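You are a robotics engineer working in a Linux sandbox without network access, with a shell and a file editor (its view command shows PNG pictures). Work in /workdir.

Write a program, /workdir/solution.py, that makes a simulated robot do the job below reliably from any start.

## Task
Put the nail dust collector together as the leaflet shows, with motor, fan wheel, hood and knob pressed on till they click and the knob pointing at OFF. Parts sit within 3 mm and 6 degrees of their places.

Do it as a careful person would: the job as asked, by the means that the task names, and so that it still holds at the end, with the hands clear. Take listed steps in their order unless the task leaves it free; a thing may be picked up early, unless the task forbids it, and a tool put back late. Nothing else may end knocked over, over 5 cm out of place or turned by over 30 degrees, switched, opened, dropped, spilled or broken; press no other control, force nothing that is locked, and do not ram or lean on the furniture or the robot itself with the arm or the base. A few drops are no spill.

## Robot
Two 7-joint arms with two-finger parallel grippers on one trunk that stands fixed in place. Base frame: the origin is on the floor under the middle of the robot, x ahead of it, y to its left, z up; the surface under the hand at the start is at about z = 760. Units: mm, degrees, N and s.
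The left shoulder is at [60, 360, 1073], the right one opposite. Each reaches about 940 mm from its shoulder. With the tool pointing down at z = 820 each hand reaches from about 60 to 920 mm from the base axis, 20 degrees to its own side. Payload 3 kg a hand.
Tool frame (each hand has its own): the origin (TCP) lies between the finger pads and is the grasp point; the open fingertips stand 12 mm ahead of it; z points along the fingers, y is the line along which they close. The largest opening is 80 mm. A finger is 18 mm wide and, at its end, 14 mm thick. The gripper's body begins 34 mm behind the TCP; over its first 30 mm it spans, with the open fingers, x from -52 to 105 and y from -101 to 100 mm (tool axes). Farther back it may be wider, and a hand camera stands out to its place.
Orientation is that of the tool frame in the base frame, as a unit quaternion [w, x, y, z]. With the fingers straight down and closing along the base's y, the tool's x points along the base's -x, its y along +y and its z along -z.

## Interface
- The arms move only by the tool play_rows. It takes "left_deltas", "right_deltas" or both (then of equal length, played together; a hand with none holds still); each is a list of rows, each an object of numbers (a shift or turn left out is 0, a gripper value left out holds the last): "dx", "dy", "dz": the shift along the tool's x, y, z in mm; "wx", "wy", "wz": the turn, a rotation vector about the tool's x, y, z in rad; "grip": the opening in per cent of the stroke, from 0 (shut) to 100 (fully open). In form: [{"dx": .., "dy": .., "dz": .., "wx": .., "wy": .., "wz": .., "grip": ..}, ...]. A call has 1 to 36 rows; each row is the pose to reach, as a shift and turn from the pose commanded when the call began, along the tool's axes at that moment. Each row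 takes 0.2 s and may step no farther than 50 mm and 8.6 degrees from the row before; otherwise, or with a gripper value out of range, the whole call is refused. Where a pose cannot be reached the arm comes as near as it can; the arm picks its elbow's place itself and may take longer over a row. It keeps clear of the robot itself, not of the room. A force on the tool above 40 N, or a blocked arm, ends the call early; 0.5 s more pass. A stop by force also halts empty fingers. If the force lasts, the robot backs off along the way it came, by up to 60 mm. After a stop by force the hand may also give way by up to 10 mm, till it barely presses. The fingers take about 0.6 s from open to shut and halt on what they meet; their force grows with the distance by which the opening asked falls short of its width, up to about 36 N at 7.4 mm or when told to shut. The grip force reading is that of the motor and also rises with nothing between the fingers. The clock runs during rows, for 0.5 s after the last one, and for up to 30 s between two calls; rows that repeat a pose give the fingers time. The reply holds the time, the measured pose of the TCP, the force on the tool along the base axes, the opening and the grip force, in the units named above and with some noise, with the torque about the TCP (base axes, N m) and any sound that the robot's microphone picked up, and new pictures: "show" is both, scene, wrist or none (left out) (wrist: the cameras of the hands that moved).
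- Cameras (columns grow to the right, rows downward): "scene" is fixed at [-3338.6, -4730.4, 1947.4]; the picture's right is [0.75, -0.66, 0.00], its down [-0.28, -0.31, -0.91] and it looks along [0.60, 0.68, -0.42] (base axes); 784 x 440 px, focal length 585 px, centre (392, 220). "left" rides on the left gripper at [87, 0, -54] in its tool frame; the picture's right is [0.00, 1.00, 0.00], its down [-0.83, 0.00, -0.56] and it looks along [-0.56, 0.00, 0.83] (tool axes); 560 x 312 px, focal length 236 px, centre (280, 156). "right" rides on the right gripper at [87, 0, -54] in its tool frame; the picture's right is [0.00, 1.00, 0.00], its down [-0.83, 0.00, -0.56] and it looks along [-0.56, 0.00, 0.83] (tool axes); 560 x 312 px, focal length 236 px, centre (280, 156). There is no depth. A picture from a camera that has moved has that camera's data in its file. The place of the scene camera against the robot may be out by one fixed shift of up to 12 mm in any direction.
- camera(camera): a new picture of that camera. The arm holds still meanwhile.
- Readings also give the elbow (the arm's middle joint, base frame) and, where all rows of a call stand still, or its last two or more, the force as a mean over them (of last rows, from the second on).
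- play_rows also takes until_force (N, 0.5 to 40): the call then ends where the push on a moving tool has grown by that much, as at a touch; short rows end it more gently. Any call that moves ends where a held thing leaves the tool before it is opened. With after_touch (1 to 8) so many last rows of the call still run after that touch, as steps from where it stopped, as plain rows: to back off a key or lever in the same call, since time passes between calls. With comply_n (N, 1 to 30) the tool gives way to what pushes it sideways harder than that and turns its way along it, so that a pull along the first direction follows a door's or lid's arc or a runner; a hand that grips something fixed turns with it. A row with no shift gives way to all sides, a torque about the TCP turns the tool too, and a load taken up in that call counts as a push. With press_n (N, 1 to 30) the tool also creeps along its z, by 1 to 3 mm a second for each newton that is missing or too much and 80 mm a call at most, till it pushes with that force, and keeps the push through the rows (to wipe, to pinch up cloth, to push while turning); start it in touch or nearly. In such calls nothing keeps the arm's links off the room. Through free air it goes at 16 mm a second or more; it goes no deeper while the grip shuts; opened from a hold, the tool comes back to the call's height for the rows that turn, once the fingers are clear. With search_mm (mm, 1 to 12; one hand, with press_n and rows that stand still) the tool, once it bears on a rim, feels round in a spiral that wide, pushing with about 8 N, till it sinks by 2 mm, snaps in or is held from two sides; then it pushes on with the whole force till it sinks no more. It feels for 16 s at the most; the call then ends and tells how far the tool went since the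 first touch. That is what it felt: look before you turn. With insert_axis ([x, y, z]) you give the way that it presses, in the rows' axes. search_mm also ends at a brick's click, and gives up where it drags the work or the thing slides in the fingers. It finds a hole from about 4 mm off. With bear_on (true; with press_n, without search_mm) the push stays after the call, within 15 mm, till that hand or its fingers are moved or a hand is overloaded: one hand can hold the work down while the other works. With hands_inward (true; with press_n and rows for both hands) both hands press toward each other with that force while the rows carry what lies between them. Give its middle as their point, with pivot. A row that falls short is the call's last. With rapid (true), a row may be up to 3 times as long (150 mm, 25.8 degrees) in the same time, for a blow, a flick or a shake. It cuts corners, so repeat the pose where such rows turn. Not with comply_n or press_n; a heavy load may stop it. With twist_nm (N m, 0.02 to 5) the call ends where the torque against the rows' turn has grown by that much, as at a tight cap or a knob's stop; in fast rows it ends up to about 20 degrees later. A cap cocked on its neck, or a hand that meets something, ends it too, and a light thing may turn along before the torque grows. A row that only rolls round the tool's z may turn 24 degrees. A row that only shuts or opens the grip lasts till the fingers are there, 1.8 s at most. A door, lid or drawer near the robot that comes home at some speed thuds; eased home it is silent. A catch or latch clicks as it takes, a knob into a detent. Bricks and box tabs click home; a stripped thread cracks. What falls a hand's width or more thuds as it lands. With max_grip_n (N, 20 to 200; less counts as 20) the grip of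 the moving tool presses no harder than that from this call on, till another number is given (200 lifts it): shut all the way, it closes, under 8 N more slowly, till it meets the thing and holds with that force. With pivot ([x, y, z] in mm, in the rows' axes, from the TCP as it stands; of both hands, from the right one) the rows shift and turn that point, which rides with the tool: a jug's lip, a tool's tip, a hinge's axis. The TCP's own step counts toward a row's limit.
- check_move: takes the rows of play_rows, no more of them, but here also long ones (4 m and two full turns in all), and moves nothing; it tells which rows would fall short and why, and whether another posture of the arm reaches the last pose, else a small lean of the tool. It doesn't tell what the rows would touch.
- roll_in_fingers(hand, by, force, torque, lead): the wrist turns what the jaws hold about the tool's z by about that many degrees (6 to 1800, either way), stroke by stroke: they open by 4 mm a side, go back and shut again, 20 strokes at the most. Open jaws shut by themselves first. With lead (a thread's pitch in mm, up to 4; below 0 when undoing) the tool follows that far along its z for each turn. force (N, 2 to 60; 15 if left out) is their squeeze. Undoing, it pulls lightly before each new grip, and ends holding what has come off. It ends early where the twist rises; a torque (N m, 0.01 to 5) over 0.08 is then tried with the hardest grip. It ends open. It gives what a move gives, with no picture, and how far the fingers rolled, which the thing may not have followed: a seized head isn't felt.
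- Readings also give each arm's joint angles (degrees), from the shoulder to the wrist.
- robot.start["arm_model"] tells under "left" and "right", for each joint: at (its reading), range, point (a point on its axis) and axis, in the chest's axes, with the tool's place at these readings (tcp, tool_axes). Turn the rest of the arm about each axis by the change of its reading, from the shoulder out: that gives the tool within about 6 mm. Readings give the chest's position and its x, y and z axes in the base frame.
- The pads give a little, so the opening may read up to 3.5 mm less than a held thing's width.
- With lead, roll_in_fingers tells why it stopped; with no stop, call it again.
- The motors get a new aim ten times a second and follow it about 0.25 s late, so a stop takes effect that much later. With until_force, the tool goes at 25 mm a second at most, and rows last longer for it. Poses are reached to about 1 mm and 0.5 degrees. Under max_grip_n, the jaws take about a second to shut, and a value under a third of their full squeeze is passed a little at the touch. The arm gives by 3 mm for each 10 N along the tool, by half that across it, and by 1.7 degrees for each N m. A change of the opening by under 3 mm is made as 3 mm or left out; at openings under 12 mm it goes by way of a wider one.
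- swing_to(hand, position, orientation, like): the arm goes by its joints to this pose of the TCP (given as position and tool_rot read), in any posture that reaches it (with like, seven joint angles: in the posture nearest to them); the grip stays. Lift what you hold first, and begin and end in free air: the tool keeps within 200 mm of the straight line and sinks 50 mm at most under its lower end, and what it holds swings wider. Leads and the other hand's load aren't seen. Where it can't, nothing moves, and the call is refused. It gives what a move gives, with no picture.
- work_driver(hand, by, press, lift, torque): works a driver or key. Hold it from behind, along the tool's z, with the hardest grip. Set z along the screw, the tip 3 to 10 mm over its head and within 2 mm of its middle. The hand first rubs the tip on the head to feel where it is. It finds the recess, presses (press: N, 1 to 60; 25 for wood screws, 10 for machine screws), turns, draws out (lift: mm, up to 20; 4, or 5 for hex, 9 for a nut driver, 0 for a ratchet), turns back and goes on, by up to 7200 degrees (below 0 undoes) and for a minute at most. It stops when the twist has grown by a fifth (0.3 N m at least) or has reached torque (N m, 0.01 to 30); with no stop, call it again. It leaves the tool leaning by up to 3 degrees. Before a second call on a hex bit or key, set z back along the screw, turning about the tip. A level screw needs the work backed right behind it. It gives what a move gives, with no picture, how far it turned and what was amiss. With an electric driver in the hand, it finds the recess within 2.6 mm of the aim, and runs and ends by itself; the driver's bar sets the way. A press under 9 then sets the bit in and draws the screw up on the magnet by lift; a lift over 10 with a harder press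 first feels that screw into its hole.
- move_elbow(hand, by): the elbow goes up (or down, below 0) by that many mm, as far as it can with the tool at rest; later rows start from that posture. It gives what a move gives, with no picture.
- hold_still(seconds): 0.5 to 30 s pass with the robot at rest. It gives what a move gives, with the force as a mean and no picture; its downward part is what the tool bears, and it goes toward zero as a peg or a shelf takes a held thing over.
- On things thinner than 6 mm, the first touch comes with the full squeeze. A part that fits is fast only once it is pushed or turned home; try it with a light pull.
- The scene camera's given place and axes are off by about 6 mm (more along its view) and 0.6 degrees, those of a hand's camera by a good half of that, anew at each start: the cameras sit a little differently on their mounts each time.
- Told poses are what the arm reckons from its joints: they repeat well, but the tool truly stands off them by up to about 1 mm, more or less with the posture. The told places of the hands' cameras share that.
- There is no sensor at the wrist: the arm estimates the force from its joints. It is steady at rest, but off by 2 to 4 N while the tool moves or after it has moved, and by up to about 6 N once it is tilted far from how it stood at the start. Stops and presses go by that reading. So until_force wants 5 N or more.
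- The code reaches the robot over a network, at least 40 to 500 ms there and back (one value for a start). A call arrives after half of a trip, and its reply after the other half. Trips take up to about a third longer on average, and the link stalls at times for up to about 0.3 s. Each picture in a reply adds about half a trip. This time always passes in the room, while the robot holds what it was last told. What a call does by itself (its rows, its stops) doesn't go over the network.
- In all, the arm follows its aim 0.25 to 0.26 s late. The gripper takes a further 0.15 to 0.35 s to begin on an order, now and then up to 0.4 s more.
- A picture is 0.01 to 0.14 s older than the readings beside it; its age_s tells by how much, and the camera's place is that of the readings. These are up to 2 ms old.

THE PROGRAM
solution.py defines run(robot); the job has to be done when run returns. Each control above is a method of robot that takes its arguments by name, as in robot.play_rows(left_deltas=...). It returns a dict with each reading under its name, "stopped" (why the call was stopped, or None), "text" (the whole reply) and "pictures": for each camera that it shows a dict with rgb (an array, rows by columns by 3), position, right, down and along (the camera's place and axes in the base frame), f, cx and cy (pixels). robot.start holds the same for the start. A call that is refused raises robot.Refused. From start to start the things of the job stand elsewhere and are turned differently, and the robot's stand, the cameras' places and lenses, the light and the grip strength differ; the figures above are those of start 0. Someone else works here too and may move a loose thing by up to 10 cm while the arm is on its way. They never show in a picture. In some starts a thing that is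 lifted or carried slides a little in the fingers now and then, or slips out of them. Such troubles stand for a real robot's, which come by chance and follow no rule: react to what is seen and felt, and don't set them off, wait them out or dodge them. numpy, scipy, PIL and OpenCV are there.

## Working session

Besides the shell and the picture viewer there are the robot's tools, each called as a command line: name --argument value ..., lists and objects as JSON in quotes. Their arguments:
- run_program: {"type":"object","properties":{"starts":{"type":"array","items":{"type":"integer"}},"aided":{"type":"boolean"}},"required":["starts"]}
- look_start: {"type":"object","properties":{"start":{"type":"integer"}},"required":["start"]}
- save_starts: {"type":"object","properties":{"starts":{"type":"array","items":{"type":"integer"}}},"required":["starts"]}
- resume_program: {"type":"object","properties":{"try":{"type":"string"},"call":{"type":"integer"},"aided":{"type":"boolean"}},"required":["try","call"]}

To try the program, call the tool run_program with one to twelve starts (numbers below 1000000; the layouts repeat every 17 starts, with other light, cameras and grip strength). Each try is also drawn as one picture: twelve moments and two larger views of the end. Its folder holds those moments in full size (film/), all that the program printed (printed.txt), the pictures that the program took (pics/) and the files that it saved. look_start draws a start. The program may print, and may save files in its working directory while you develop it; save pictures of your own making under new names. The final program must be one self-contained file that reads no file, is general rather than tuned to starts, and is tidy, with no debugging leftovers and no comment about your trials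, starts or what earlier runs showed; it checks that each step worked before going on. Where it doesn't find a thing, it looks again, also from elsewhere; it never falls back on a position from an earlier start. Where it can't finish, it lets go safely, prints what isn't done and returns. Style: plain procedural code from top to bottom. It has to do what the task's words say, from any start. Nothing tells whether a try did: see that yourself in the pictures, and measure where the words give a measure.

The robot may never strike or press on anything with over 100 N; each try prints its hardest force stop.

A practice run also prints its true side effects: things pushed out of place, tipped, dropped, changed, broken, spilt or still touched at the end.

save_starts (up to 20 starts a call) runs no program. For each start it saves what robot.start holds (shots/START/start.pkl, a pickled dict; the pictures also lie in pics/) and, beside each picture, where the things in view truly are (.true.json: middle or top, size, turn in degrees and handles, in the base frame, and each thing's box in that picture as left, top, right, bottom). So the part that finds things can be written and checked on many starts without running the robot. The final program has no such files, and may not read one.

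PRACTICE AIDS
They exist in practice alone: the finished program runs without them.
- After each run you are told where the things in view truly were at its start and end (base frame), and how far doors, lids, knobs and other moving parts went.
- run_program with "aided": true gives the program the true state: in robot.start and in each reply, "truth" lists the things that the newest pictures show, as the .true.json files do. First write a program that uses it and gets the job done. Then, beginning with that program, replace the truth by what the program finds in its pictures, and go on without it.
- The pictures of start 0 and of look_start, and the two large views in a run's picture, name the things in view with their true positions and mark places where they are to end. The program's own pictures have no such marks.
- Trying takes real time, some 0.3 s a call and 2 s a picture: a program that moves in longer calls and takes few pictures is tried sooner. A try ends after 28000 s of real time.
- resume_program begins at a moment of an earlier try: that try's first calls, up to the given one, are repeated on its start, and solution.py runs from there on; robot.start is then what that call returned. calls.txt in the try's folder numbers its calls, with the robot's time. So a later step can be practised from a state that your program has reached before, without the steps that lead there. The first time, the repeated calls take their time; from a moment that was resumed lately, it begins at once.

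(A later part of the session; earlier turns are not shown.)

```bash
cd /workdir; ls; wc -l src/*.py; cat src/a_base.py src/b_motion.py src/c_camera.py
```

```text
__pycache__
dev
out
pics
runs
shots
solution.py
src
src_v1
start0
  112 src/a_base.py
  129 src/b_motion.py
  200 src/c_camera.py
  288 src/d_fit.py
   87 src/e_parts.py
  173 src/f_find.py
  128 src/g_plan.py
  262 src/h_task.py
 1379 total
"""Assembles the nail dust collector: motor, fan wheel, guard, two filters, hood, knob.

Lengths are in mm, angles in degrees, forces in N. A pose is a 4x4 matrix in the base frame.
"""
import itertools

import cv2
import numpy as np
from scipy.optimize import least_squares
from scipy.spatial.transform import Rotation

HANDS = ("left", "right")
SIDE = {"left": 1, "right": -1}
UP = np.array([0.0, 0.0, 1.0])
FINGERS_DOWN = np.diag([-1.0, 1.0, -1.0, 1.0])
ROW_KEYS = ("dx", "dy", "dz", "wx", "wy", "wz")

# The arms and hands.
WRIST_BEHIND_TCP = 207.0
WRIST_ASIDE = 88.0
MIN_STRETCH = 235.0
MAX_STRETCH = 706.0
MAX_ROLL = 166.0
STROKE = 80.0
TIP = 12.0
FINGER_BLOCKS = ([(9, 0, 12), (9, 14, 12), (9, 0, -7), (9, 14, -7)],
                 [(9, 6, -7), (9, 14, -7), (11, 10, -25), (11, 26, -25), (11, 10, -36), (11, 27, -36)])
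PAD_CORNER = np.array([8.7, 9.45, 9.5])
HAND_BODY = np.array([*itertools.product((-20, 0, 20), range(-100, 101, 20), (-34,)),
                      *itertools.product((-30, 30), range(-90, 91, 30), (-46,)),
                      *itertools.product((-22, 0, 22), (-101, 101), (-55, -75, -95)),
                      *itertools.product((-52,), (-18, 18), (-47, -87)),
                      *itertools.product((73, 110), (-21, 21), (-50, -95))], float)

# Heights of the TCP over the desk: above the parts, and above everything on the desk.
TRAVEL_HEIGHT = 140.0
OVERVIEW_HEIGHT = 330.0
NOMINAL_DESK = 760.0

# The flattest view that is used (distance over height), and the views for calibrating a camera:
# height, roll, lean, and how far the hand stays short of the place.
MAX_SLANT = 2.2
CALIBRATION_VIEWS = ((250, 0, 0, 60), (190, 0, 22, 150), (200, 0, -15, 40), (190, 70, 0, 40), (190, -70, 0, 40), (170, -150, 0, 0))

# What the program knows at the moment; filled in by run().
state = {}


# ---------------------------------------------------------------- poses

def shift(x=0.0, y=0.0, z=0.0):
    pose = np.eye(4)
    pose[:3, 3] = x, y, z
    return pose


def turn(x=0.0, y=0.0, z=0.0):
    pose = np.eye(4)
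    pose[:3, :3] = cv2.Rodrigues(np.radians([x, y, z]))[0]
    return pose


def inverse(pose):
    return np.linalg.inv(pose)


def apply(pose, points):
    return np.asarray(points, float) @ pose[:3, :3].T + pose[:3, 3]


def apply_each(poses, points):
    return points @ poses[:, :3, :3].transpose(0, 2, 1) + poses[:, None, :3, 3]


def unit(vectors):
    return vectors / np.maximum(np.linalg.norm(vectors, axis=-1, keepdims=True), 1e-9)


def wrap(angle):
    return (angle + 180.0) % 360.0 - 180.0


def ramp(values, start, end):
    return np.clip((values - start) / (end - start), 0, 1)


def bearing(vector):
    return np.degrees(np.arctan2(vector[..., 1], vector[..., 0]))


def rotation_vector(pose):
    return Rotation.from_matrix(pose[:3, :3]).as_rotvec(degrees=True)


def lean_of(pose):
    """How an upright thing leans, as a rotation vector in x and y."""
    axis = pose[:3, 2]
    return unit(np.array([-axis[1], axis[0]])) * np.degrees(np.arctan2(np.hypot(*axis[:2]), axis[2]))


def yaw_of(pose):
    return np.degrees(np.arctan2(pose[..., 1, 0] - pose[..., 0, 1], pose[..., 0, 0] + pose[..., 1, 1]))


def distance(one, other):
    return np.linalg.norm(one[:3, 3] - other[:3, 3])


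def angle_between(one, other):
    return np.linalg.norm(rotation_vector(inverse(one) @ other))


# ---------------------------------------------------------------- moving the arms

def play(hand, rows, **options):
    reply = state["robot"].play_rows(**{hand + "_deltas": rows}, **options)
    state["readings"].update(reply)
    state["clicked"] |= any(sound in str(reply.get("heard")) for sound in ("snap", "click"))
    return reply


def reading(hand, name):
    return np.array(state["readings"][hand + "_" + name], float)


def tool_pose(hand):
    pose = shift(*reading(hand, "position"))
    pose[:3, :3] = Rotation.from_quat(np.roll(reading(hand, "tool_rot"), -1)).as_matrix()
    return pose


def azimuth(hand, position):
    return bearing(position - state["shoulder"][hand])


def wrist_place(hand, tool):
    """Where a tool pose puts the wrist: behind the TCP and off the tool's axis toward the shoulder."""
    axis = tool[..., :3, 2]
    behind = tool[..., :3, 3] - WRIST_BEHIND_TCP * axis
    return behind + WRIST_ASIDE * unit(np.cross(axis, np.cross(state["shoulder"][hand] - behind, axis)))


def stretch(hand, tool):
    return np.linalg.norm(wrist_place(hand, tool) - state["shoulder"][hand], axis=-1)


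def middle_yaw(hand, tool):
    """The tool's yaw at which the last joint stands in the middle of its range."""
    return azimuth(hand, tool[..., :3, 3]) - 45.0 * SIDE[hand]


def wrist_roll(hand, tool):
    return wrap(yaw_of(tool @ FINGERS_DOWN) - middle_yaw(hand, tool))


def path_coordinates(hand, tool):
    """Position, lean and yaw, with the yaw unwound so that paths keep within the last joint's range."""
    return np.r_[tool[:3, 3], lean_of(tool @ FINGERS_DOWN), middle_yaw(hand, tool) + wrist_roll(hand, tool)]


def row_to(start, goal):
    step = inverse(start) @ goal
    return dict(zip(ROW_KEYS, map(float, np.r_[step[:3, 3], np.radians(rotation_vector(step))])))


def move(hand, *goals, step=30.0, **options):
    """Takes the tool through the poses on straight lines; tells whether it got there unhindered."""
    corners = [path_coordinates(hand, pose) for pose in (tool_pose(hand), *goals)]
    path = []
    for here, there in zip(corners, corners[1:]):
        way = there - here
        count = int(max(np.linalg.norm(way[:3]) / step, np.linalg.norm(way[3:]) / 7.0)) + 1
        path += [here + way * min(index + 1, count) / count for index in range(count + 1)]
    for first in range(0, len(path), 36):
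        start = tool_pose(hand)
        rows = [row_to(start, shift(*at[:3]) @ turn(*at[3:5]) @ turn(z=at[5]) @ FINGERS_DOWN)
                for at in path[first:first + 36]]
        if play(hand, rows, **options)["stopped"]:
            return False
    return distance(tool_pose(hand), goals[-1]) < 5 and angle_between(tool_pose(hand), goals[-1]) < 3


def touch_up(hand, goal):
    """Takes out what a long move left of error."""
    if distance(tool_pose(hand), goal) > 0.4 or angle_between(tool_pose(hand), goal) > 0.4:
        move(hand, goal)


def nudge(hand, way):
    """Shifts the commanded pose by a vector in the base frame, whatever the tool bears on."""
    start = tool_pose(hand)
    return play(hand, [row_to(start, shift(*way * share) @ start) for share in (1 / 3, 2 / 3, 1, 1)])


def set_opening(hand, opening):
    if abs(opening - reading(hand, "width")) > 1:
        play(hand, [{"grip": 100.0 * min(opening, STROKE) / STROKE}] * 3)


def at_height(tool, height):
    return shift(z=state["desk"] + height - tool[2, 3]) @ tool


def in_free_air(hand, tool):
    """The nearest pose at that height which is within easy reach and lets the hand turn clear of the leaflet."""
    leaflet, roll = state["poses"].get("leaflet"), wrist_roll(hand, tool)
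    for _ in range(200):
        if leaflet is not None and apply(inverse(leaflet), tool[:3, 3])[0] < 165:
            way = leaflet[:3, 0]
        elif not MIN_STRETCH + 10 < stretch(hand, tool) < MAX_STRETCH - 3:
            way = turn(z=azimuth(hand, tool[:3, 3]))[:3, 0] * np.sign(MAX_STRETCH - 3 - stretch(hand, tool))
        else:
            break
        tool = shift(*3 * way) @ tool
    return tool @ turn(z=wrap(wrist_roll(hand, tool) - roll))


def rise(hand, height=TRAVEL_HEIGHT):
    tool = tool_pose(hand)
    return tool[2, 3] > state["desk"] + height - 5 or move(hand, in_free_air(hand, at_height(tool, height)))


def travel(hand, goal, height=TRAVEL_HEIGHT):
    """Takes the tool up, across and down to a pose."""
    if distance(tool_pose(hand), goal) < 12 and angle_between(tool_pose(hand), goal) < 12:
        return move(hand, goal)
    above = in_free_air(hand, at_height(goal, max(height, goal[2, 3] - state["desk"])))
    return rise(hand, height) and move(hand, above, goal)


def park(hand):
    travel(hand, shift(*state["shoulder"][hand] + [320, 110 * SIDE[hand], 50]) @ FINGERS_DOWN)


def work_with(hand):
    """Gets the other arm out of this one's way."""
    if state["working"] != hand:
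        park(state["working"])
        state["working"] = hand


# ---------------------------------------------------------------- cameras

def make_picture(hand, raw):
    told = shift(*raw["position"])
    told[:3, :3] = Rotation.from_matrix(np.c_[raw["right"], raw["down"], raw["along"]]).as_matrix()
    picture = {"hand": hand, "rgb": np.asarray(raw["rgb"], np.float32), "told": told, "told_f": raw["f"],
               "centre": np.array([raw["cx"], raw["cy"]]) - 0.5,
               "tool": tool_pose(hand), "opening": float(reading(hand, "width"))}
    return prepare(picture)


def mounted(picture, mount):
    """The picture with its camera corrected by a shift, a turn and a change of focal length in per cent."""
    return dict(picture, camera=picture["told"] @ shift(*mount[:3]) @ turn(*mount[3:6]),
                f=picture["told_f"] * (1 + mount[6] / 100))


def colour_gains(picture):
    """Gains that make the speckled desk a neutral mid grey; the camera's last ones where too little of it shows."""
    blurred = cv2.blur(picture["rgb"], (9, 9))
    greyish = (blurred.min(2) > 70) & (blurred.max(2) < 1.4 * blurred.min(2))
    desk = cv2.erode(picture["speckle"] & greyish, np.ones((15, 15))) > 0
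    if desk.sum() > 2000:
        state["balance"][picture["hand"]] = 170 / np.median(blurred[desk], 0)
    return state["balance"].get(picture["hand"], np.float32(1.0))


def prepare(picture):
    """Applies the camera's calibration and colour balance and marks the pixels that the fingers leave free."""
    picture = mounted(picture, state["mount"].get(picture["hand"], np.zeros(7)))
    picture["speckle"] = speckle(cv2.GaussianBlur(picture["rgb"].mean(2), (0, 0), 0.8), 4e-4)
    picture["smooth"] = cv2.GaussianBlur(picture["rgb"] * colour_gains(picture), (0, 0), 0.7)
    picture["maps"] = {}
    picture["free"] = np.ones(picture["rgb"].shape[:2], np.uint8)
    for side, corners in itertools.product((1, -1), FINGER_BLOCKS):
        block = (np.array(corners) + [0, picture["opening"] / 2, 0]) * [1, side, 1]
        cover(picture, picture["free"], apply(picture["tool"], np.r_[block, block * [-1, 1, 1]]),
              3 if picture["hand"] in state["mount"] else 14)
    return picture


def without_held(picture):
    """Masks the part that is in the fingers."""
    held = state["held"]
    for shape in SHAPES[kind_of(held["name"])] if held else ():
        cover(picture, picture["free"], apply(picture["tool"] @ held["pose"], shape["rings"].reshape(-1, 3)), 3)
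    return picture


def take_picture(hand):
    return make_picture(hand, state["robot"].camera(camera=hand)["pictures"][hand])


def project(picture, points):
    local = (points - picture["camera"][:3, 3]) @ picture["camera"][:3, :3]
    return picture["centre"] + picture["f"] * local[..., :2] / np.maximum(local[..., 2:], 5.0)


def onto_plane(picture, pixels, z):
    eye = picture["camera"][:3, 3]
    rays = np.c_[(pixels - picture["centre"]) / picture["f"], np.ones(len(pixels))] @ picture["camera"][:3, :3].T
    return eye + rays * (z - eye[2]) / rays[:, 2:]


def sample(image, pixels, method=cv2.INTER_LINEAR):
    grid = pixels.astype(np.float32).reshape(len(pixels), -1, 2)
    return cv2.remap(image, grid, None, method).reshape(pixels.shape[:-1] + image.shape[2:])


def cover(picture, mask, points, margin):
    """Clears the mask where the convex body with these corners shows."""
    hull = cv2.convexHull(np.round(project(picture, points)).astype(np.int32))
    cv2.fillConvexPoly(mask, hull, 0)
    cv2.polylines(mask, [hull], True, 0, 2 * margin)


def in_sight(picture, points, pixels):
    """Which points are hidden neither by the fingers nor by the housing, where the picture tells its pose."""
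    seen = sample(picture["free"], pixels, cv2.INTER_NEAREST) > 0
    if "housing" not in picture:
        return seen
    eye, points = (apply(inverse(picture["housing"]), each) for each in (picture["camera"][:3, 3], points))
    through = points + (eye - points) * (WELL[2] - points[..., 2:]) / (eye[2] - points[..., 2:])
    in_well = (footprint_distance(through, WELL[:2], 0) < 0) & (footprint_distance(points, WELL[:2], 0) < 4)
    beside = footprint_distance(through[..., :2] - BODY["at"], BODY["half"], BODY["radius"]) > 0
    return seen & (in_well | beside | (points[..., 2] > BODY["high"] - 2))


def level_grid(centre, radius, z, cell):
    steps = np.arange(-radius, radius + cell / 2, cell)
    return np.stack(np.broadcast_arrays(centre[0] + steps[None], centre[1] + steps[:, None], z), -1)


def from_above(picture, image, grid, slant=MAX_SLANT):
    """The image laid onto a level grid, and where on the grid it is seen steeply enough."""
    pixels = project(picture, grid)
    rays = picture["camera"][:3, 3] - grid
    seen = sample(picture["free"], pixels, cv2.INTER_NEAREST) > 0
    return sample(image, pixels), seen & (np.linalg.norm(rays, axis=-1) < slant * rays[..., 2])


def speckle(grey, least):
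    """Where an image shows the desk's speckled top."""
    grain = cv2.cornerMinEigenVal(grey / (cv2.blur(grey, (15, 15)) + 30), 7)
    return cv2.morphologyEx((grain > least).astype(np.uint8), cv2.MORPH_CLOSE, np.ones((3, 3)))


def patch_offset(one, other, row, column, half, reach):
    """How far a patch of one map lies shifted in the other, or None without a clear match."""
    wide = half + reach
    score = cv2.matchTemplate(other[row - wide:row + wide + 1, column - wide:column + wide + 1],
                              one[row - half:row + half + 1, column - half:column + half + 1], cv2.TM_CCOEFF_NORMED)
    _, best, _, (u, v) = cv2.minMaxLoc(score)
    if best < 0.7 or min(u, v) == 0 or max(u, v) == 2 * reach:
        return None
    near = score[v - 1:v + 2, u - 1:u + 2]
    slope = np.array([near[1, 2] - near[1, 0], near[2, 1] - near[0, 1]]) / 2
    mixed = (near[2, 2] + near[0, 0] - near[2, 0] - near[0, 2]) / 4
    bend = np.array([[near[1, 2] + near[1, 0] - 2 * best, mixed], [mixed, near[2, 1] + near[0, 1] - 2 * best]])
    if np.linalg.eigvalsh(bend).max() > -0.04:
        return None
    return np.array([u, v]) - reach - np.linalg.solve(bend, slope)


def speckle_matches(pictures, centre, desk, reach):
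    """Pixels at which pairs of pictures show the same spots of the desk."""
    half = 11
    grid = level_grid(centre, 330, desk, 1.0)
    maps, usable = [], []
    for picture in pictures:
        grey, seen = from_above(picture, picture["rgb"].mean(2), grid, 1.9)
        maps.append(cv2.GaussianBlur(grey, (0, 0), 1.0))
        usable.append(cv2.erode(speckle(maps[-1], 6e-5) & seen, np.ones((2 * half + 1,) * 2)))
    matches = []
    for one, other in itertools.combinations(range(len(pictures)), 2):
        spots = np.argwhere((usable[one] & usable[other])[48:-48:14, 48:-48:14]) * 14 + 48
        pairs = []
        for row, column in spots[::len(spots) // 90 + 1]:
            offset = patch_offset(maps[one], maps[other], row, column, half, reach)
            if offset is not None:
                pairs.append([grid[row, column], grid[row, column] + np.r_[offset, 0]])
        if len(pairs) > 5:
            pairs = np.array(pairs)
            matches.append((one, other, project(pictures[one], pairs[:, 0]), project(pictures[other], pairs[:, 1])))
    return matches


def peak_position(steps, profile):
    index = 1 + np.argmax(profile[1:-1])
    before, top, after = profile[index - 1:index + 2]
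    return steps[index] + (steps[1] - steps[0]) * np.clip((after - before) / (4 * top - 2 * before - 2 * after + 1e-9), -1, 1)


def pad_corners(picture):
    """The outer, lower corner of each finger pad's face."""
    corner = PAD_CORNER + [0, picture["opening"] / 2, 0]
    return np.array([corner, corner * [1, -1, 1]])


def pad_pixels(pictures):
    """Where those two corners show in this camera."""
    picture = pictures[0]
    grey = cv2.GaussianBlur(np.median([each["rgb"].mean(2) for each in pictures], 0), (0, 0), 1.0)
    steps, along = np.arange(-4.5, 4.6, 0.15), np.arange(2.5, 7.0, 0.25)
    corners = pad_corners(picture)
    for corner in corners:
        outward = np.array([0, np.sign(corner[1]), 0])
        for across, edge in ((outward, -2 * UP), (UP, -outward), (outward, -1.5 * UP)):
            patch = corner + steps[:, None, None] * across + along[None, :, None] * edge
            profile = sample(grey, project(picture, apply(picture["tool"], patch)), cv2.INTER_CUBIC).mean(1)
            corner += across * peak_position(steps[2:-2], profile[4:] - profile[:-4])
    return project(picture, apply(picture["tool"], corners))


def mount_misfit(values, pictures, matches, pads):
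    """Values: the mount's seven corrections, the desk's height, and a small error of each arm pose."""
    errors = values[8:].reshape(-1, 6)
    views = [mounted(picture, values[:7] + np.r_[error, 0]) for picture, error in zip(pictures, errors)]
    misses = np.concatenate([project(views[other], onto_plane(views[one], here, values[7])) - there
                             for one, other, here, there in matches])
    misses /= 0.25 * (1 + (misses ** 2).sum(1, keepdims=True) / 0.04) ** 0.3
    expected = np.mean([project(mounted(each, values), apply(each["tool"], pad_corners(each))) for each in pictures], 0)
    pad_misses = [] if pads is None else (expected - pads).ravel() / 0.3
    return np.r_[misses.ravel(), pad_misses, values[:7] / [3, 3, 3, 0.4, 0.4, 0.4, 0.1],
                 (errors / [0.15, 0.15, 0.15, 0.03, 0.03, 0.03]).ravel()]


def solve_mount(pictures, centre):
    """The camera's true seat on the hand and the desk's height, or None if the desk was seen too little."""
    values = np.r_[np.zeros(7), state["desk"], np.zeros(6 * len(pictures))]
    pads = None
    for reach in (20, 4):
        matches = speckle_matches([mounted(picture, values) for picture in pictures], centre, values[7], reach)
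        if len(matches) < 6:
            return None
        values = least_squares(mount_misfit, values, args=(pictures, matches, pads), max_nfev=20, x_scale="jac").x
        pads = pad_pixels([mounted(picture, values) for picture in pictures])
    return values[:7], values[7]
```

```bash
cd /workdir; cat src/d_fit.py src/e_parts.py
```

```text
# ---------------------------------------------------------------- fitting shapes to pictures

def outline(block):
    """Points and outward normals round a block's footprint, a rectangle with rounded corners."""
    (half_x, half_y), radius = block["half"], block["radius"]
    hubs = np.array([(1, 1), (-1, 1), (-1, -1), (1, -1)]) * [half_x - radius, half_y - radius]
    centres, angles = [], []
    for index in range(4):
        here, there = hubs[index], hubs[(index + 1) % 4]
        round_count, straight_count = int(3 + radius / 2), int(np.linalg.norm(there - here) / 4)
        centres += [here] * round_count + [here + (there - here) * (k + 0.5) / straight_count for k in range(straight_count)]
        angles += [index + (k + 0.5) / round_count for k in range(round_count)] + [index + 1] * straight_count
    angles = np.array(angles) * np.pi / 2
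    normals = np.c_[np.cos(angles), np.sin(angles), 0 * angles]
    return np.c_[np.array(centres) + block["at"], 0 * angles] + radius * normals, normals


def block(colour, half, radius, low, high, at=(0, 0), bevel=0.0, kind="solid"):
    """An upright block of a part. Of a "hole" or a "top" only the upper rim counts; a "screen" only hides what is behind it."""
    made = {"colour": colour, "half": np.array(half, float), "radius": radius, "low": low, "high": high,
            "at": np.array(at, float), "kind": kind}
    points, normals = outline(made)
    levels = [(0, low), (0, high - bevel), (bevel, high)] if bevel else [(0, low), (0, high)]
    walls = [normals, unit(normals + UP)] if bevel else [normals]
    made["rings"] = np.array([points - inset * normals + z * UP for inset, z in levels])
    made["faces"] = np.array([0 * normals - UP, *walls, 0 * normals + UP])
    return made


def disc(colour, radius, low, high, **more):
    return block(colour, (radius, radius), radius, low, high, **more)


def silhouette(shape, eye):
    """Points, tangents and outward directions of a block's edges as seen from a place in its part's frame."""
    rings, faces = shape["rings"], shape["faces"]
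    tangents = np.cross(UP, faces[1])
    if shape["kind"] in ("hole", "top"):
        return rings[-1], tangents, faces[1] * (1 if shape["kind"] == "top" else -1)
    found = []
    for ring, below, above in zip(rings, faces, faces[1:]):
        rim = ((eye - ring) * below).sum(1) * ((eye - ring) * above).sum(1) < 0
        found.append((ring[rim], tangents[rim], (below + above)[rim]))
    facing = (unit(eye - rings[0]) * faces[1]).sum(1)
    rises = np.arange(1.5, rings[1, 0, 2] - rings[0, 0, 2] - 1, 3.0)[:, None] * UP
    for index in np.flatnonzero(facing * np.roll(facing, 1) < 0):
        index -= abs(facing[index - 1]) < abs(facing[index])
        found.append((rings[0, index] + rises, 0 * rises + UP, 0 * rises + faces[1, index]))
    return [np.concatenate(column) for column in zip(*found)]


def expected_edges(picture, blocks, pose):
    """For each block, the edge points that show and their outward normals in the picture. Earlier blocks hide later ones."""
    eye = apply(inverse(pose), picture["camera"][:3, 3])
    picture = dict(picture, free=picture["free"].copy())
    edges = []
    for shape in blocks:
        if shape["kind"] != "screen":
            points, tangents, outward = silhouette(shape, eye)
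            pixels, ahead, outside = (project(picture, apply(pose, points + 0.2 * way)) for way in (0, tangents, outward))
            normals = unit((ahead - pixels)[:, ::-1] * [1, -1])
            normals *= np.sign(((outside - pixels) * normals).sum(1, keepdims=True))
            shown = in_sight(picture, apply(pose, points), pixels)
            if shown.any():
                edges.append((shape["colour"], points[shown], pixels[shown], normals[shown]))
        if shape["kind"] != "hole":
            cover(picture, picture["free"], apply(pose, shape["rings"].reshape(-1, 3)), 1)
    return edges


def edge_offsets(picture, colour, pixels, normals, reach):
    """How far along each normal the thing's colour really ends; NaN where no edge shows."""
    steps = np.arange(-reach - 2.5, reach + 2.6, 0.5)
    lines = (pixels[:, None, None] + steps[:, None, None] * normals[:, None, None]
             + np.array([-1.0, 0.0, 1.0])[:, None] * (normals[:, ::-1] * [1, -1])[:, None, None])
    rgb = sample(picture["smooth"], lines).mean(2)
    contrast = np.linalg.norm(rgb[:, 6:-2] - rgb[:, 2:-6], axis=2)
    before, middle, after = contrast[:, :-2], contrast[:, 1:-1], contrast[:, 2:]
    leaving = 0.2
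    if colour != "any":
        member = sample(colour_map(picture, colour), lines).mean(2)
        leaving = np.clip(member[:, 1:-9] - member[:, 9:-1], 0, 1)
    score = ((middle >= before) & (middle >= after)) * np.sqrt(middle) * leaving
    index = np.arange(len(pixels)), np.argmax(score * np.exp(-(steps[5:-5] / reach) ** 2), 1)
    fine = (after - before)[index] / (4 * middle - 2 * before - 2 * after + 1e-6)[index]
    return np.where(score[index] > 0.6, steps[5:-5][index[1]] + 0.5 * fine, np.nan)


def nudged(pose, step, axes):
    """The pose shifted and turned by six small values, along and about the axes of another frame."""
    return axes @ shift(*step[:3]) @ turn(*step[3:]) @ inverse(axes) @ pose


def fit_pose(blocks, pictures, guess, slack, axes=None):
    """Pulls a shape onto the edges in the pictures. Slack says how far off the guess may be along each of the axes.

    Gives the pose and, for each picture, the share of its edges that were found in place.
    """
    axes = guess if axes is None else axes
    step = np.zeros(6)
    nearest = min(distance(picture["camera"], guess) / picture["f"] for picture in pictures)
    for reach in np.geomspace(np.clip(max(slack[:3]) / nearest, 4, 14), 2, 6):
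        pose = nudged(guess, step, axes)
        variants = [nudged(guess, step + 0.01 * way, axes) for way in np.eye(6)]
        slopes, offsets, owners = [np.zeros((0, 6))], [np.zeros(0)], []
        for index, picture in enumerate(pictures):
            for colour, points, pixels, normals in expected_edges(picture, blocks, pose):
                offsets.append(edge_offsets(picture, colour, pixels, normals, reach))
                slopes.append(np.array([((project(picture, apply(variant, points)) - pixels) * normals).sum(1)
                                        for variant in variants]).T / 0.01)
                owners += [index] * len(points)
        slopes, offsets = np.concatenate(slopes), np.nan_to_num(np.concatenate(offsets), nan=1e4)
        change = np.zeros(6)
        for scale in np.geomspace(reach / 2, reach / 6, 5):
            weighted = slopes.T / (1 + ((offsets - slopes @ change) / scale) ** 2) ** 1.5
            change = np.linalg.solve(weighted @ slopes + np.diag(1 / np.square(slack)),
                                     weighted @ offsets - step / np.square(slack))
        step += change
    in_place = np.bincount(owners, np.abs(offsets - slopes @ change) < 0.9, len(pictures))
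    return nudged(guess, step, axes), in_place / np.maximum(np.bincount(owners, minlength=len(pictures)), 15)


def colour_map(picture, colour):
    """How much each pixel looks like one of the colours that tell the things apart."""
    if colour not in picture["maps"]:
        red, green, blue = np.moveaxis(np.log(picture["smooth"] + 15), 2, 0)
        light = np.log(picture["smooth"].mean(2) + 15)
        grey = ramp(np.hypot(red - green, blue - green), 0.24, 0.13)
        recipes = {
            "darker": lambda: -light / 0.4,
            "lighter": lambda: light / 0.3,
            "bluer": lambda: (blue - red) / 0.4,
            "orange": lambda: ramp(red - blue, 0.3, 1.0) * ramp(green - blue, 0.1, 0.35),
            "brass": lambda: ramp(green - blue, 0.04, 0.2) * ramp(red - blue, -0.1, 0.1),
            "not brass": lambda: 1 - colour_map(picture, "brass"),
            "red": lambda: cv2.dilate(ramp(red - green, 0.05, 0.2), np.ones((5, 5))),
            "pink": lambda: ramp(red - green, 0.04, 0.15) * ramp(red - green, 0.55, 0.4) * ramp(blue - green, -0.2, -0.08),
            "blue": lambda: ramp(blue - red, 0.25, 0.5) * ramp(blue - green, 0.06, 0.14),
            "deep blue": lambda: ramp(blue - red, 0.55, 0.9) * ramp(blue - green, 0.15, 0.3),
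            "amber": lambda: ramp(red - blue, 0.25, 0.55) * ramp(green - blue, 0.05, 0.2),
            "board": lambda: ramp(blue - red, 0.1, 0.2) * ramp(light, 4.4, 4.7),
            "black": lambda: ramp(light, 4.9, 4.5) * ramp(np.abs(blue - green), 0.35, 0.2) * ramp(red - green, 0.3, 0.1),
            "paper": lambda: ramp(blue - green, 0.06, 0.0) * grey * ramp(light, 5.3, 5.0),
            "steel": lambda: grey * ramp(light, 4.4, 4.7),
            "white": lambda: grey * ramp(light, 4.8, 5.15),
            "plain": lambda: ramp(cv2.medianBlur(np.hypot(*np.gradient(light)), 3), 0.03, 0.012),
            "cream": lambda: ramp(red - blue, 0.05, 0.13) * ramp(red - green, 0.2, 0.12) * ramp(light, 4.4, 4.7),
            "speckled": lambda: picture["speckle"] * cv2.blur(grey * ramp(light, 4.3, 4.7), (5, 5)),
            "ground": lambda: np.maximum(colour_map(picture, "board"), colour_map(picture, "speckled")),
            "bare board": lambda: colour_map(picture, "board") * ramp(blue - red, 0.2, 0.3),
            "plain steel": lambda: colour_map(picture, "steel") * colour_map(picture, "plain"),
            "plain white": lambda: colour_map(picture, "white") * colour_map(picture, "plain"),
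        }
        picture["maps"][colour] = recipes[colour]().astype(np.float32)
    return picture["maps"][colour]


def footprint_distance(points, half, radius):
    """Signed distance in the plane from a rounded rectangle."""
    beyond = np.abs(points[..., :2]) - half + radius
    return np.linalg.norm(np.maximum(beyond, 0), axis=-1) + np.minimum(beyond.max(-1), 0) - radius


def patch(colour, share, z, half, radius=0.0, at=(0, 0), band=99.0):
    """A level area, or a band along its border, that has a colour: the share runs from a poor match to a full one."""
    return {"colour": colour, "share": share, "z": z, "half": half, "radius": radius, "at": at, "band": band}


def patch_mask(area, points):
    inside = -footprint_distance(points[..., :2] - area["at"], area["half"], area["radius"])
    return (inside >= 0) & (inside <= area["band"])


def stands_free(pose):
    """Tells whether a part stands upright at the desk's level, and not in the housing."""
    housing = state["poses"].get("housing")
    return pose[2, 2] > 0.95 and pose[2, 3] < state["desk"] + 20 and (housing is None or distance(pose, housing) > 75)


def colour_match(kind, picture, pose):
    """How well the picture's colours fit a thing at that pose, from 0 to 1."""
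    if kind in PAINT and not stands_free(pose):
        shown, coloured = painted_area(kind, picture, pose[None])
        return ramp(coloured[0] / (shown[0] + 5), 0.15, 0.5)
    match = 1.0
    for area in LOOKS[kind]:
        points = level_grid(area["at"], max(area["half"]), area["z"], 1.5)
        pixels = project(picture, apply(pose, points[patch_mask(area, points)]))
        seen = sample(picture["free"], pixels, cv2.INTER_NEAREST) > 0
        share = sample(colour_map(picture, area["colour"]), pixels)[seen].sum() / max(seen.sum(), 1)
        match *= ramp(share, *area["share"]) if seen.mean() > 0.2 else 0.5
    return match


def skin(shape):
    """Points on a block's walls and ends, and their normals scaled by area. A "hole" has only walls, a "top" only ends."""
    rim, walls, height = shape["rings"][0], shape["faces"][1], shape["high"] - shape["low"]
    pieces = []
    if shape["kind"] != "top":
        widths = np.linalg.norm(np.roll(rim, 1, 0) - np.roll(rim, -1, 0), axis=1, keepdims=True) / 2
        pieces += [(rim[k::2] + (0.25 + k / 2) * height * UP, (walls * widths)[k::2] * height) for k in (0, 1)]
    if shape["kind"] != "hole":
        steps = np.linspace(-8 / 9, 8 / 9, 9)
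        spots = np.array([*itertools.product(steps, steps, (0,))]) * [*shape["half"], 0]
        spots = spots[footprint_distance(spots, shape["half"], shape["radius"]) < 0] + [*shape["at"], 0]
        area = np.prod(shape["half"] * 2 / 9)
        pieces += [(spots + shape[end] * UP, 0 * spots + sign * area * UP) for end, sign in (("low", -1), ("high", 1))]
    return [np.concatenate(column) for column in zip(*pieces)]


def painted_area(kind, picture, poses):
    """For each pose of a part: how much of its coloured skin would show, and how much of that has the colour."""
    shown = coloured = 0
    for shape in PAINT[kind]:
        points, normals = (apply_each(poses, each) for each in skin(shape))
        pixels = project(picture, points)
        facing = (unit(picture["camera"][:3, 3] - points) * (normals - poses[:, None, :3, 3])).sum(2)
        area = np.maximum(facing, 0) * in_sight(picture, points, pixels)
        shown += area.sum(1)
        coloured += (area * sample(colour_map(picture, shape["colour"]), pixels)).sum(1)
    return shown, coloured


def likely_poses(kind, picture, centre, radius, count):
    """Level poses near a place at which the picture has a thing's pattern of colours, the best first."""
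    size = max(max(np.abs(area["at"]) + area["half"]) for area in LOOKS[kind])
    cell = 2.0 if size < 40 else 4.0
    z = state["desk"] + RESTING_HEIGHT[kind]
    local = level_grid((0, 0), cell * int(1.3 * size / cell), 0.0, cell)
    layers = []
    for area in LOOKS[kind]:
        member, seen = from_above(picture, colour_map(picture, area["colour"]), level_grid(centre, radius, z + area["z"], cell))
        layers.append(np.where(seen, member, np.float32(np.mean(area["share"]))))
    yaws = np.zeros(1) if kind in ("motor", "wheel", "knob") else np.arange(0, SYMMETRY[kind], 7.5)
    scores = np.ones((len(yaws),) + layers[0].shape, np.float32)
    for (index, yaw), (area, layer) in itertools.product(enumerate(yaws), list(zip(LOOKS[kind], layers))):
        kernel = patch_mask(area, apply(turn(z=-yaw), local)).astype(np.float32)
        share = cv2.filter2D(layer, -1, kernel / kernel.sum(), borderType=cv2.BORDER_CONSTANT)
        scores[index] *= np.tanh(np.maximum((share - area["share"][0]) / (area["share"][1] - area["share"][0]), 0))
    grid, poses = level_grid(centre, radius, z, cell), []
    while len(poses) < count and scores.max() > 0.03:
        index, row, column = np.unravel_index(scores.argmax(), scores.shape)
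        poses.append(shift(*grid[row, column]) @ turn(z=yaws[index]))
        near = np.linalg.norm(grid - grid[row, column], axis=-1) < 25
        scores[(np.abs(wrap(yaws - yaws[index])) < 40)[:, None, None] & near] = 0
    return poses


def turned_to_mark(pictures, knob):
    """The knob's pose, turned so that its -y runs along the white mark."""
    yaws = np.arange(-184.0, 185.0, 2.0)
    lines = np.array([apply(knob @ turn(z=yaw), [(x, -y, 16) for x in (-1, 0, 1) for y in range(3, 11)]) for yaw in yaws])
    light = sum(sample(colour_map(picture, "lighter"), project(picture, lines)).mean(1) for picture in pictures)
    return knob @ turn(z=peak_position(yaws, light))


def share_in_view(kind, picture, pose):
    points = apply(pose, SHAPES[kind][-1]["rings"][-1])
    rays = picture["camera"][:3, 3] - points
    steep = np.linalg.norm(rays, axis=1) < MAX_SLANT * rays[:, 2]
    return np.mean(steep * sample(picture["free"], project(picture, points), cv2.INTER_NEAREST))


def match(kind, pictures, guess, slack, axes=None):
    """Fits a thing to those pictures that show it; gives a score from 0 to 1 and the pose."""
    pictures = [picture for picture in pictures if share_in_view(kind, picture, guess) > 0.15]
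    if not pictures:
        return 0.0, guess
    if kind == "knob":
        marked = turned_to_mark(pictures, fit_pose(SHAPES[kind][1:], pictures, guess, slack, axes)[0])
        guess = guess @ turn(z=yaw_of(inverse(guess) @ marked))
    pose, edges = fit_pose(state["shapes"][kind], pictures, guess, slack, axes)
    weights = np.array([share_in_view(kind, picture, pose) ** 2 for picture in pictures])
    colours = [colour_match(kind, picture, pose) for picture in pictures]
    return weights @ (edges * colours) / (weights.sum() + 0.02), pose


def search(kind, pictures, centre, radius):
    """Poses at which the pictures show a thing of that kind, each with its score, the best first."""
    seen = [match(kind, [picture], guess, RESTING_SLACK[kind])
            for picture in pictures for guess in likely_poses(kind, picture, centre, radius, 4)]
    distinct = []
    for score, pose in sorted(seen, key=lambda each: -each[0]):
        if score > 0.15 and not any(distance(pose, other) < 12 and angle_between(pose, other) < 15 for other in distinct):
            distinct.append(pose)
    return sorted((match(kind, pictures, pose, RESTING_SLACK[kind]) for pose in distinct[:8]), key=lambda each: -each[0])


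# ---------------------------------------------------------------- the parts

# A part's origin is the middle of its underside. The housing's lies under the motor's seat, with x toward
# the controls and y from OFF toward MAX.
WELL = np.array([59.0, 49.0, 70.0])
BODY = block("lighter", (100, 70), 14, 0, 66, at=(22, 0), bevel=2)
SEATS = {"motor": (0, 0, 7.6), "wheel": (0, 0, 30), "guard": (0, 0, 53.6), "filter 1": (-34, 0, 56.6),
         "filter 2": (34, 0, 56.6), "hood": (0, 0, 66), "knob": (96, -16, 66)}
SHAPES = {
    "housing": [disc("any", 10, 66, 76, at=(96, -16), kind="screen"),
                block("any", (64, 54), 2, 66, 70, kind="screen"),
                disc("darker", 2.4, 66, 66.2, at=(96, -37), kind="top"),
                disc("darker", 2.6, 66, 66.2, at=(96, 44), kind="top"),
                BODY],
    "motor": [disc("any", 3, 22.5, 34, bevel=0.6), disc("any", 18, 20.3, 22.2, bevel=1.3),
              disc("not brass", 18, 15.6, 20.3), disc("brass", 18, 8.5, 15.6), disc("any", 18, 0, 8.5, kind="screen")],
    "wheel": [disc("any", 11, 3, 21, bevel=0.7), disc("orange", 43, 0, 2.8)],
    "guard": [block("any", (7, 45.5), 1.5, 3, 15, bevel=1), block("darker", (60.4, 50.4), 3, 0, 3)],
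    "filter": [block("lighter", (22.8, 46.8), 0.5, 0, 22, kind="hole"), block("bluer", (25.9, 49.9), 2, 0, 22)],
    "hood": [block("any", (54, 14), 11, 19, 35.4, at=(0, -40), bevel=3.8), block("pink", (68, 58), 3.5, 0, 19)],
    "knob": [block("lighter", (1.8, 5.8), 0.2, 16, 16.4, at=(0, -6.2), kind="top"), disc("darker", 13.9, 0, 16, bevel=1)],
    "leaflet": [*(block("any", (210, 8), 1, z, z + 30, at=(-210, 0.525 * z - 88), kind="screen") for z in range(0, 270, 30)),
                block("cream", (210, 96), 1, 0, 1, at=(-210, 0), kind="top")],
}
# The pattern of colours that a thing shows from above as it stands on the desk.
LOOKS = {
    "housing": [patch("plain white", (0.35, 0.7), 66, (24, 64), at=(93, 0)),
                patch("plain white", (0.15, 0.6), 66, (97, 67), 12, at=(22, 0), band=10),
                patch("plain white", (0.9, 0.45), 66, (112, 82), 22, at=(22, 0), band=8),
                patch("red", (-0.7, 0.3), 66, (5, 5), at=(96, -37))],
    "motor": [patch("steel", (0.6, 0.9), 22, (16, 16), 16, band=10), patch("plain", (0.0, 0.45), 22, (14, 14), 14, band=6),
              patch("plain", (1.0, 0.55), 26, (4, 4), 4), patch("plain steel", (0.6, 0.25), 22, (25, 25), 25, band=7),
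              patch("ground", (0.1, 0.5), 12, (42, 42), 42, band=12)],
    "wheel": [patch("orange", (0.5, 0.95), 5, (41, 41), 41), patch("orange", (0.6, 0.1), 5, (56, 56), 56, band=8)],
    "guard": [patch("black", (0.55, 0.88), 3, (59, 49)), patch("black", (0.4, 0.9), 3, (59, 49), band=6),
              patch("ground", (0.25, 0.7), 3, (76, 66), band=12)],
    "filter": [patch("paper", (0.4, 0.8), 21, (20, 44)), patch("blue", (0.0, 0.4), 22, (27, 51), band=4)],
    "hood": [patch("pink", (0.4, 0.85), 19, (66, 38), at=(0, 18)), patch("pink", (0.7, 0.15), 35, (48, 10), at=(0, -40)),
             patch("pink", (0.8, 0.35), 15, (83, 73), band=10)],
    "knob": [patch("black", (0.4, 0.72), 16, (13, 13), 13), patch("steel", (0.0, 0.1), 16, (11, 11), 11),
             patch("ground", (0.3, 0.75), 9, (28, 28), 28, band=8)],
    "leaflet": [patch("cream", (0.4, 0.85), 1, (22, 90), at=(-24, 0)), patch("ground", (0.3, 0.8), 1, (12, 95), at=(14, 0)),
                patch("ground", (0.1, 0.7), 1, (40, 8), at=(-40, -106))],
}
# The coloured surfaces by which a part is known however it lies.
PAINT = {
    "motor": [disc("amber", 18, 8.5, 15.6, kind="hole")],
    "wheel": [disc("orange", 42, 0, 10)],
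    "guard": [block("black", (60, 50), 3, 0, 4, kind="top")],
    "filter": [block("deep blue", (26, 50), 2, 0, 22, kind="hole"), block("paper", (22, 46), 1, 1, 21, kind="top")],
    "hood": [block("pink", (68, 58), 3.5, 0, 19, kind="hole"), block("pink", (68, 41), 1, 19, 19, at=(0, 17), kind="top")],
    "knob": [disc("black", 14, 0, 16)],
}
# The turn after which a thing is the same again, the height over the desk at which it is looked for,
# and how far off a first sighting may be (x, y, z, and turns about them).
SYMMETRY = {"housing": 360, "motor": 0, "wheel": 0, "guard": 180, "filter": 180, "hood": 360, "knob": 360, "leaflet": 360}
BOARD = 6.0
RESTING_HEIGHT = dict.fromkeys(SHAPES, BOARD) | {"housing": 0.0, "leaflet": 0.0, "guard": 10.0}
RESTING_SLACK = dict.fromkeys(SHAPES, (8, 8, 3, 3, 3, 10)) | {
    "housing": (10, 10, 0.5, 0.001, 0.001, 10), "leaflet": (10, 10, 0.1, 0.001, 0.001, 10), "guard": (12, 12, 3, 6, 6, 10)}

# Where the fingertips go on a part; how the hand may be turned, set off, raised and tipped sideways there;
# the fingers' opening when they approach it, hold it and let it go; and how far over its seat they do that.
ALL_ROUND = range(0, 360, 30)
SIDEWAYS = (0, -5, 5, -10, 10, -14, 14)
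PLAIN_GRIP = {"spins": ALL_ROUND, "leans": range(-30, 31, 6), "offsets": (0,), "raises": (0,), "tips": (0,), "gap": 0}
GRIPS = {
    "motor": PLAIN_GRIP | {"at": (0, 0, 23), "open": 20, "width": 6, "release": 14},
    "wheel": PLAIN_GRIP | {"at": (0, 0, 15.8), "open": 34, "width": 22, "release": 28},
    "guard": PLAIN_GRIP | {"at": (0, 0, 4), "spins": (90, 270), "offsets": range(-30, 31, 15), "tips": SIDEWAYS,
                           "open": 24, "width": 14, "release": 22},
    "filter": PLAIN_GRIP | {"at": (0, 0, 7.5), "spins": (90, 270), "offsets": range(-30, 31, 15), "tips": SIDEWAYS,
                            "raises": (0, 7.5), "open": 62, "width": 52, "release": 56, "gap": 7.5},
    "hood": PLAIN_GRIP | {"at": (0, -40, 20.5), "spins": (0, 180), "offsets": range(-24, 25, 12), "tips": SIDEWAYS,
                          "open": 40, "width": 28, "release": 38},
    "knob": PLAIN_GRIP | {"at": (0, 0, 2.5), "spins": (-40, -20, 0, 20, 40, 140, 160, 180, 200, 220), "raises": (0, 5),
                          "open": 40, "width": 28, "release": 34},
}
REGRIP_COST = 4.0
# Heights in the housing at which a part is lined up, and at which it first meets its seat's rim.
LINE_UP_HEIGHT = 95.0
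ENTRY_HEIGHT = {"motor": 14, "wheel": 42, "guard": 70, "filter 1": 70, "filter 2": 70, "hood": 79, "knob": 76}
# The height at which shut fingertips press on the parts that click.
PRESS_HEIGHT = {"motor": 34, "wheel": 21, "hood": 19, "knob": 16.4}
PRESS_FORCE = 35.0
```

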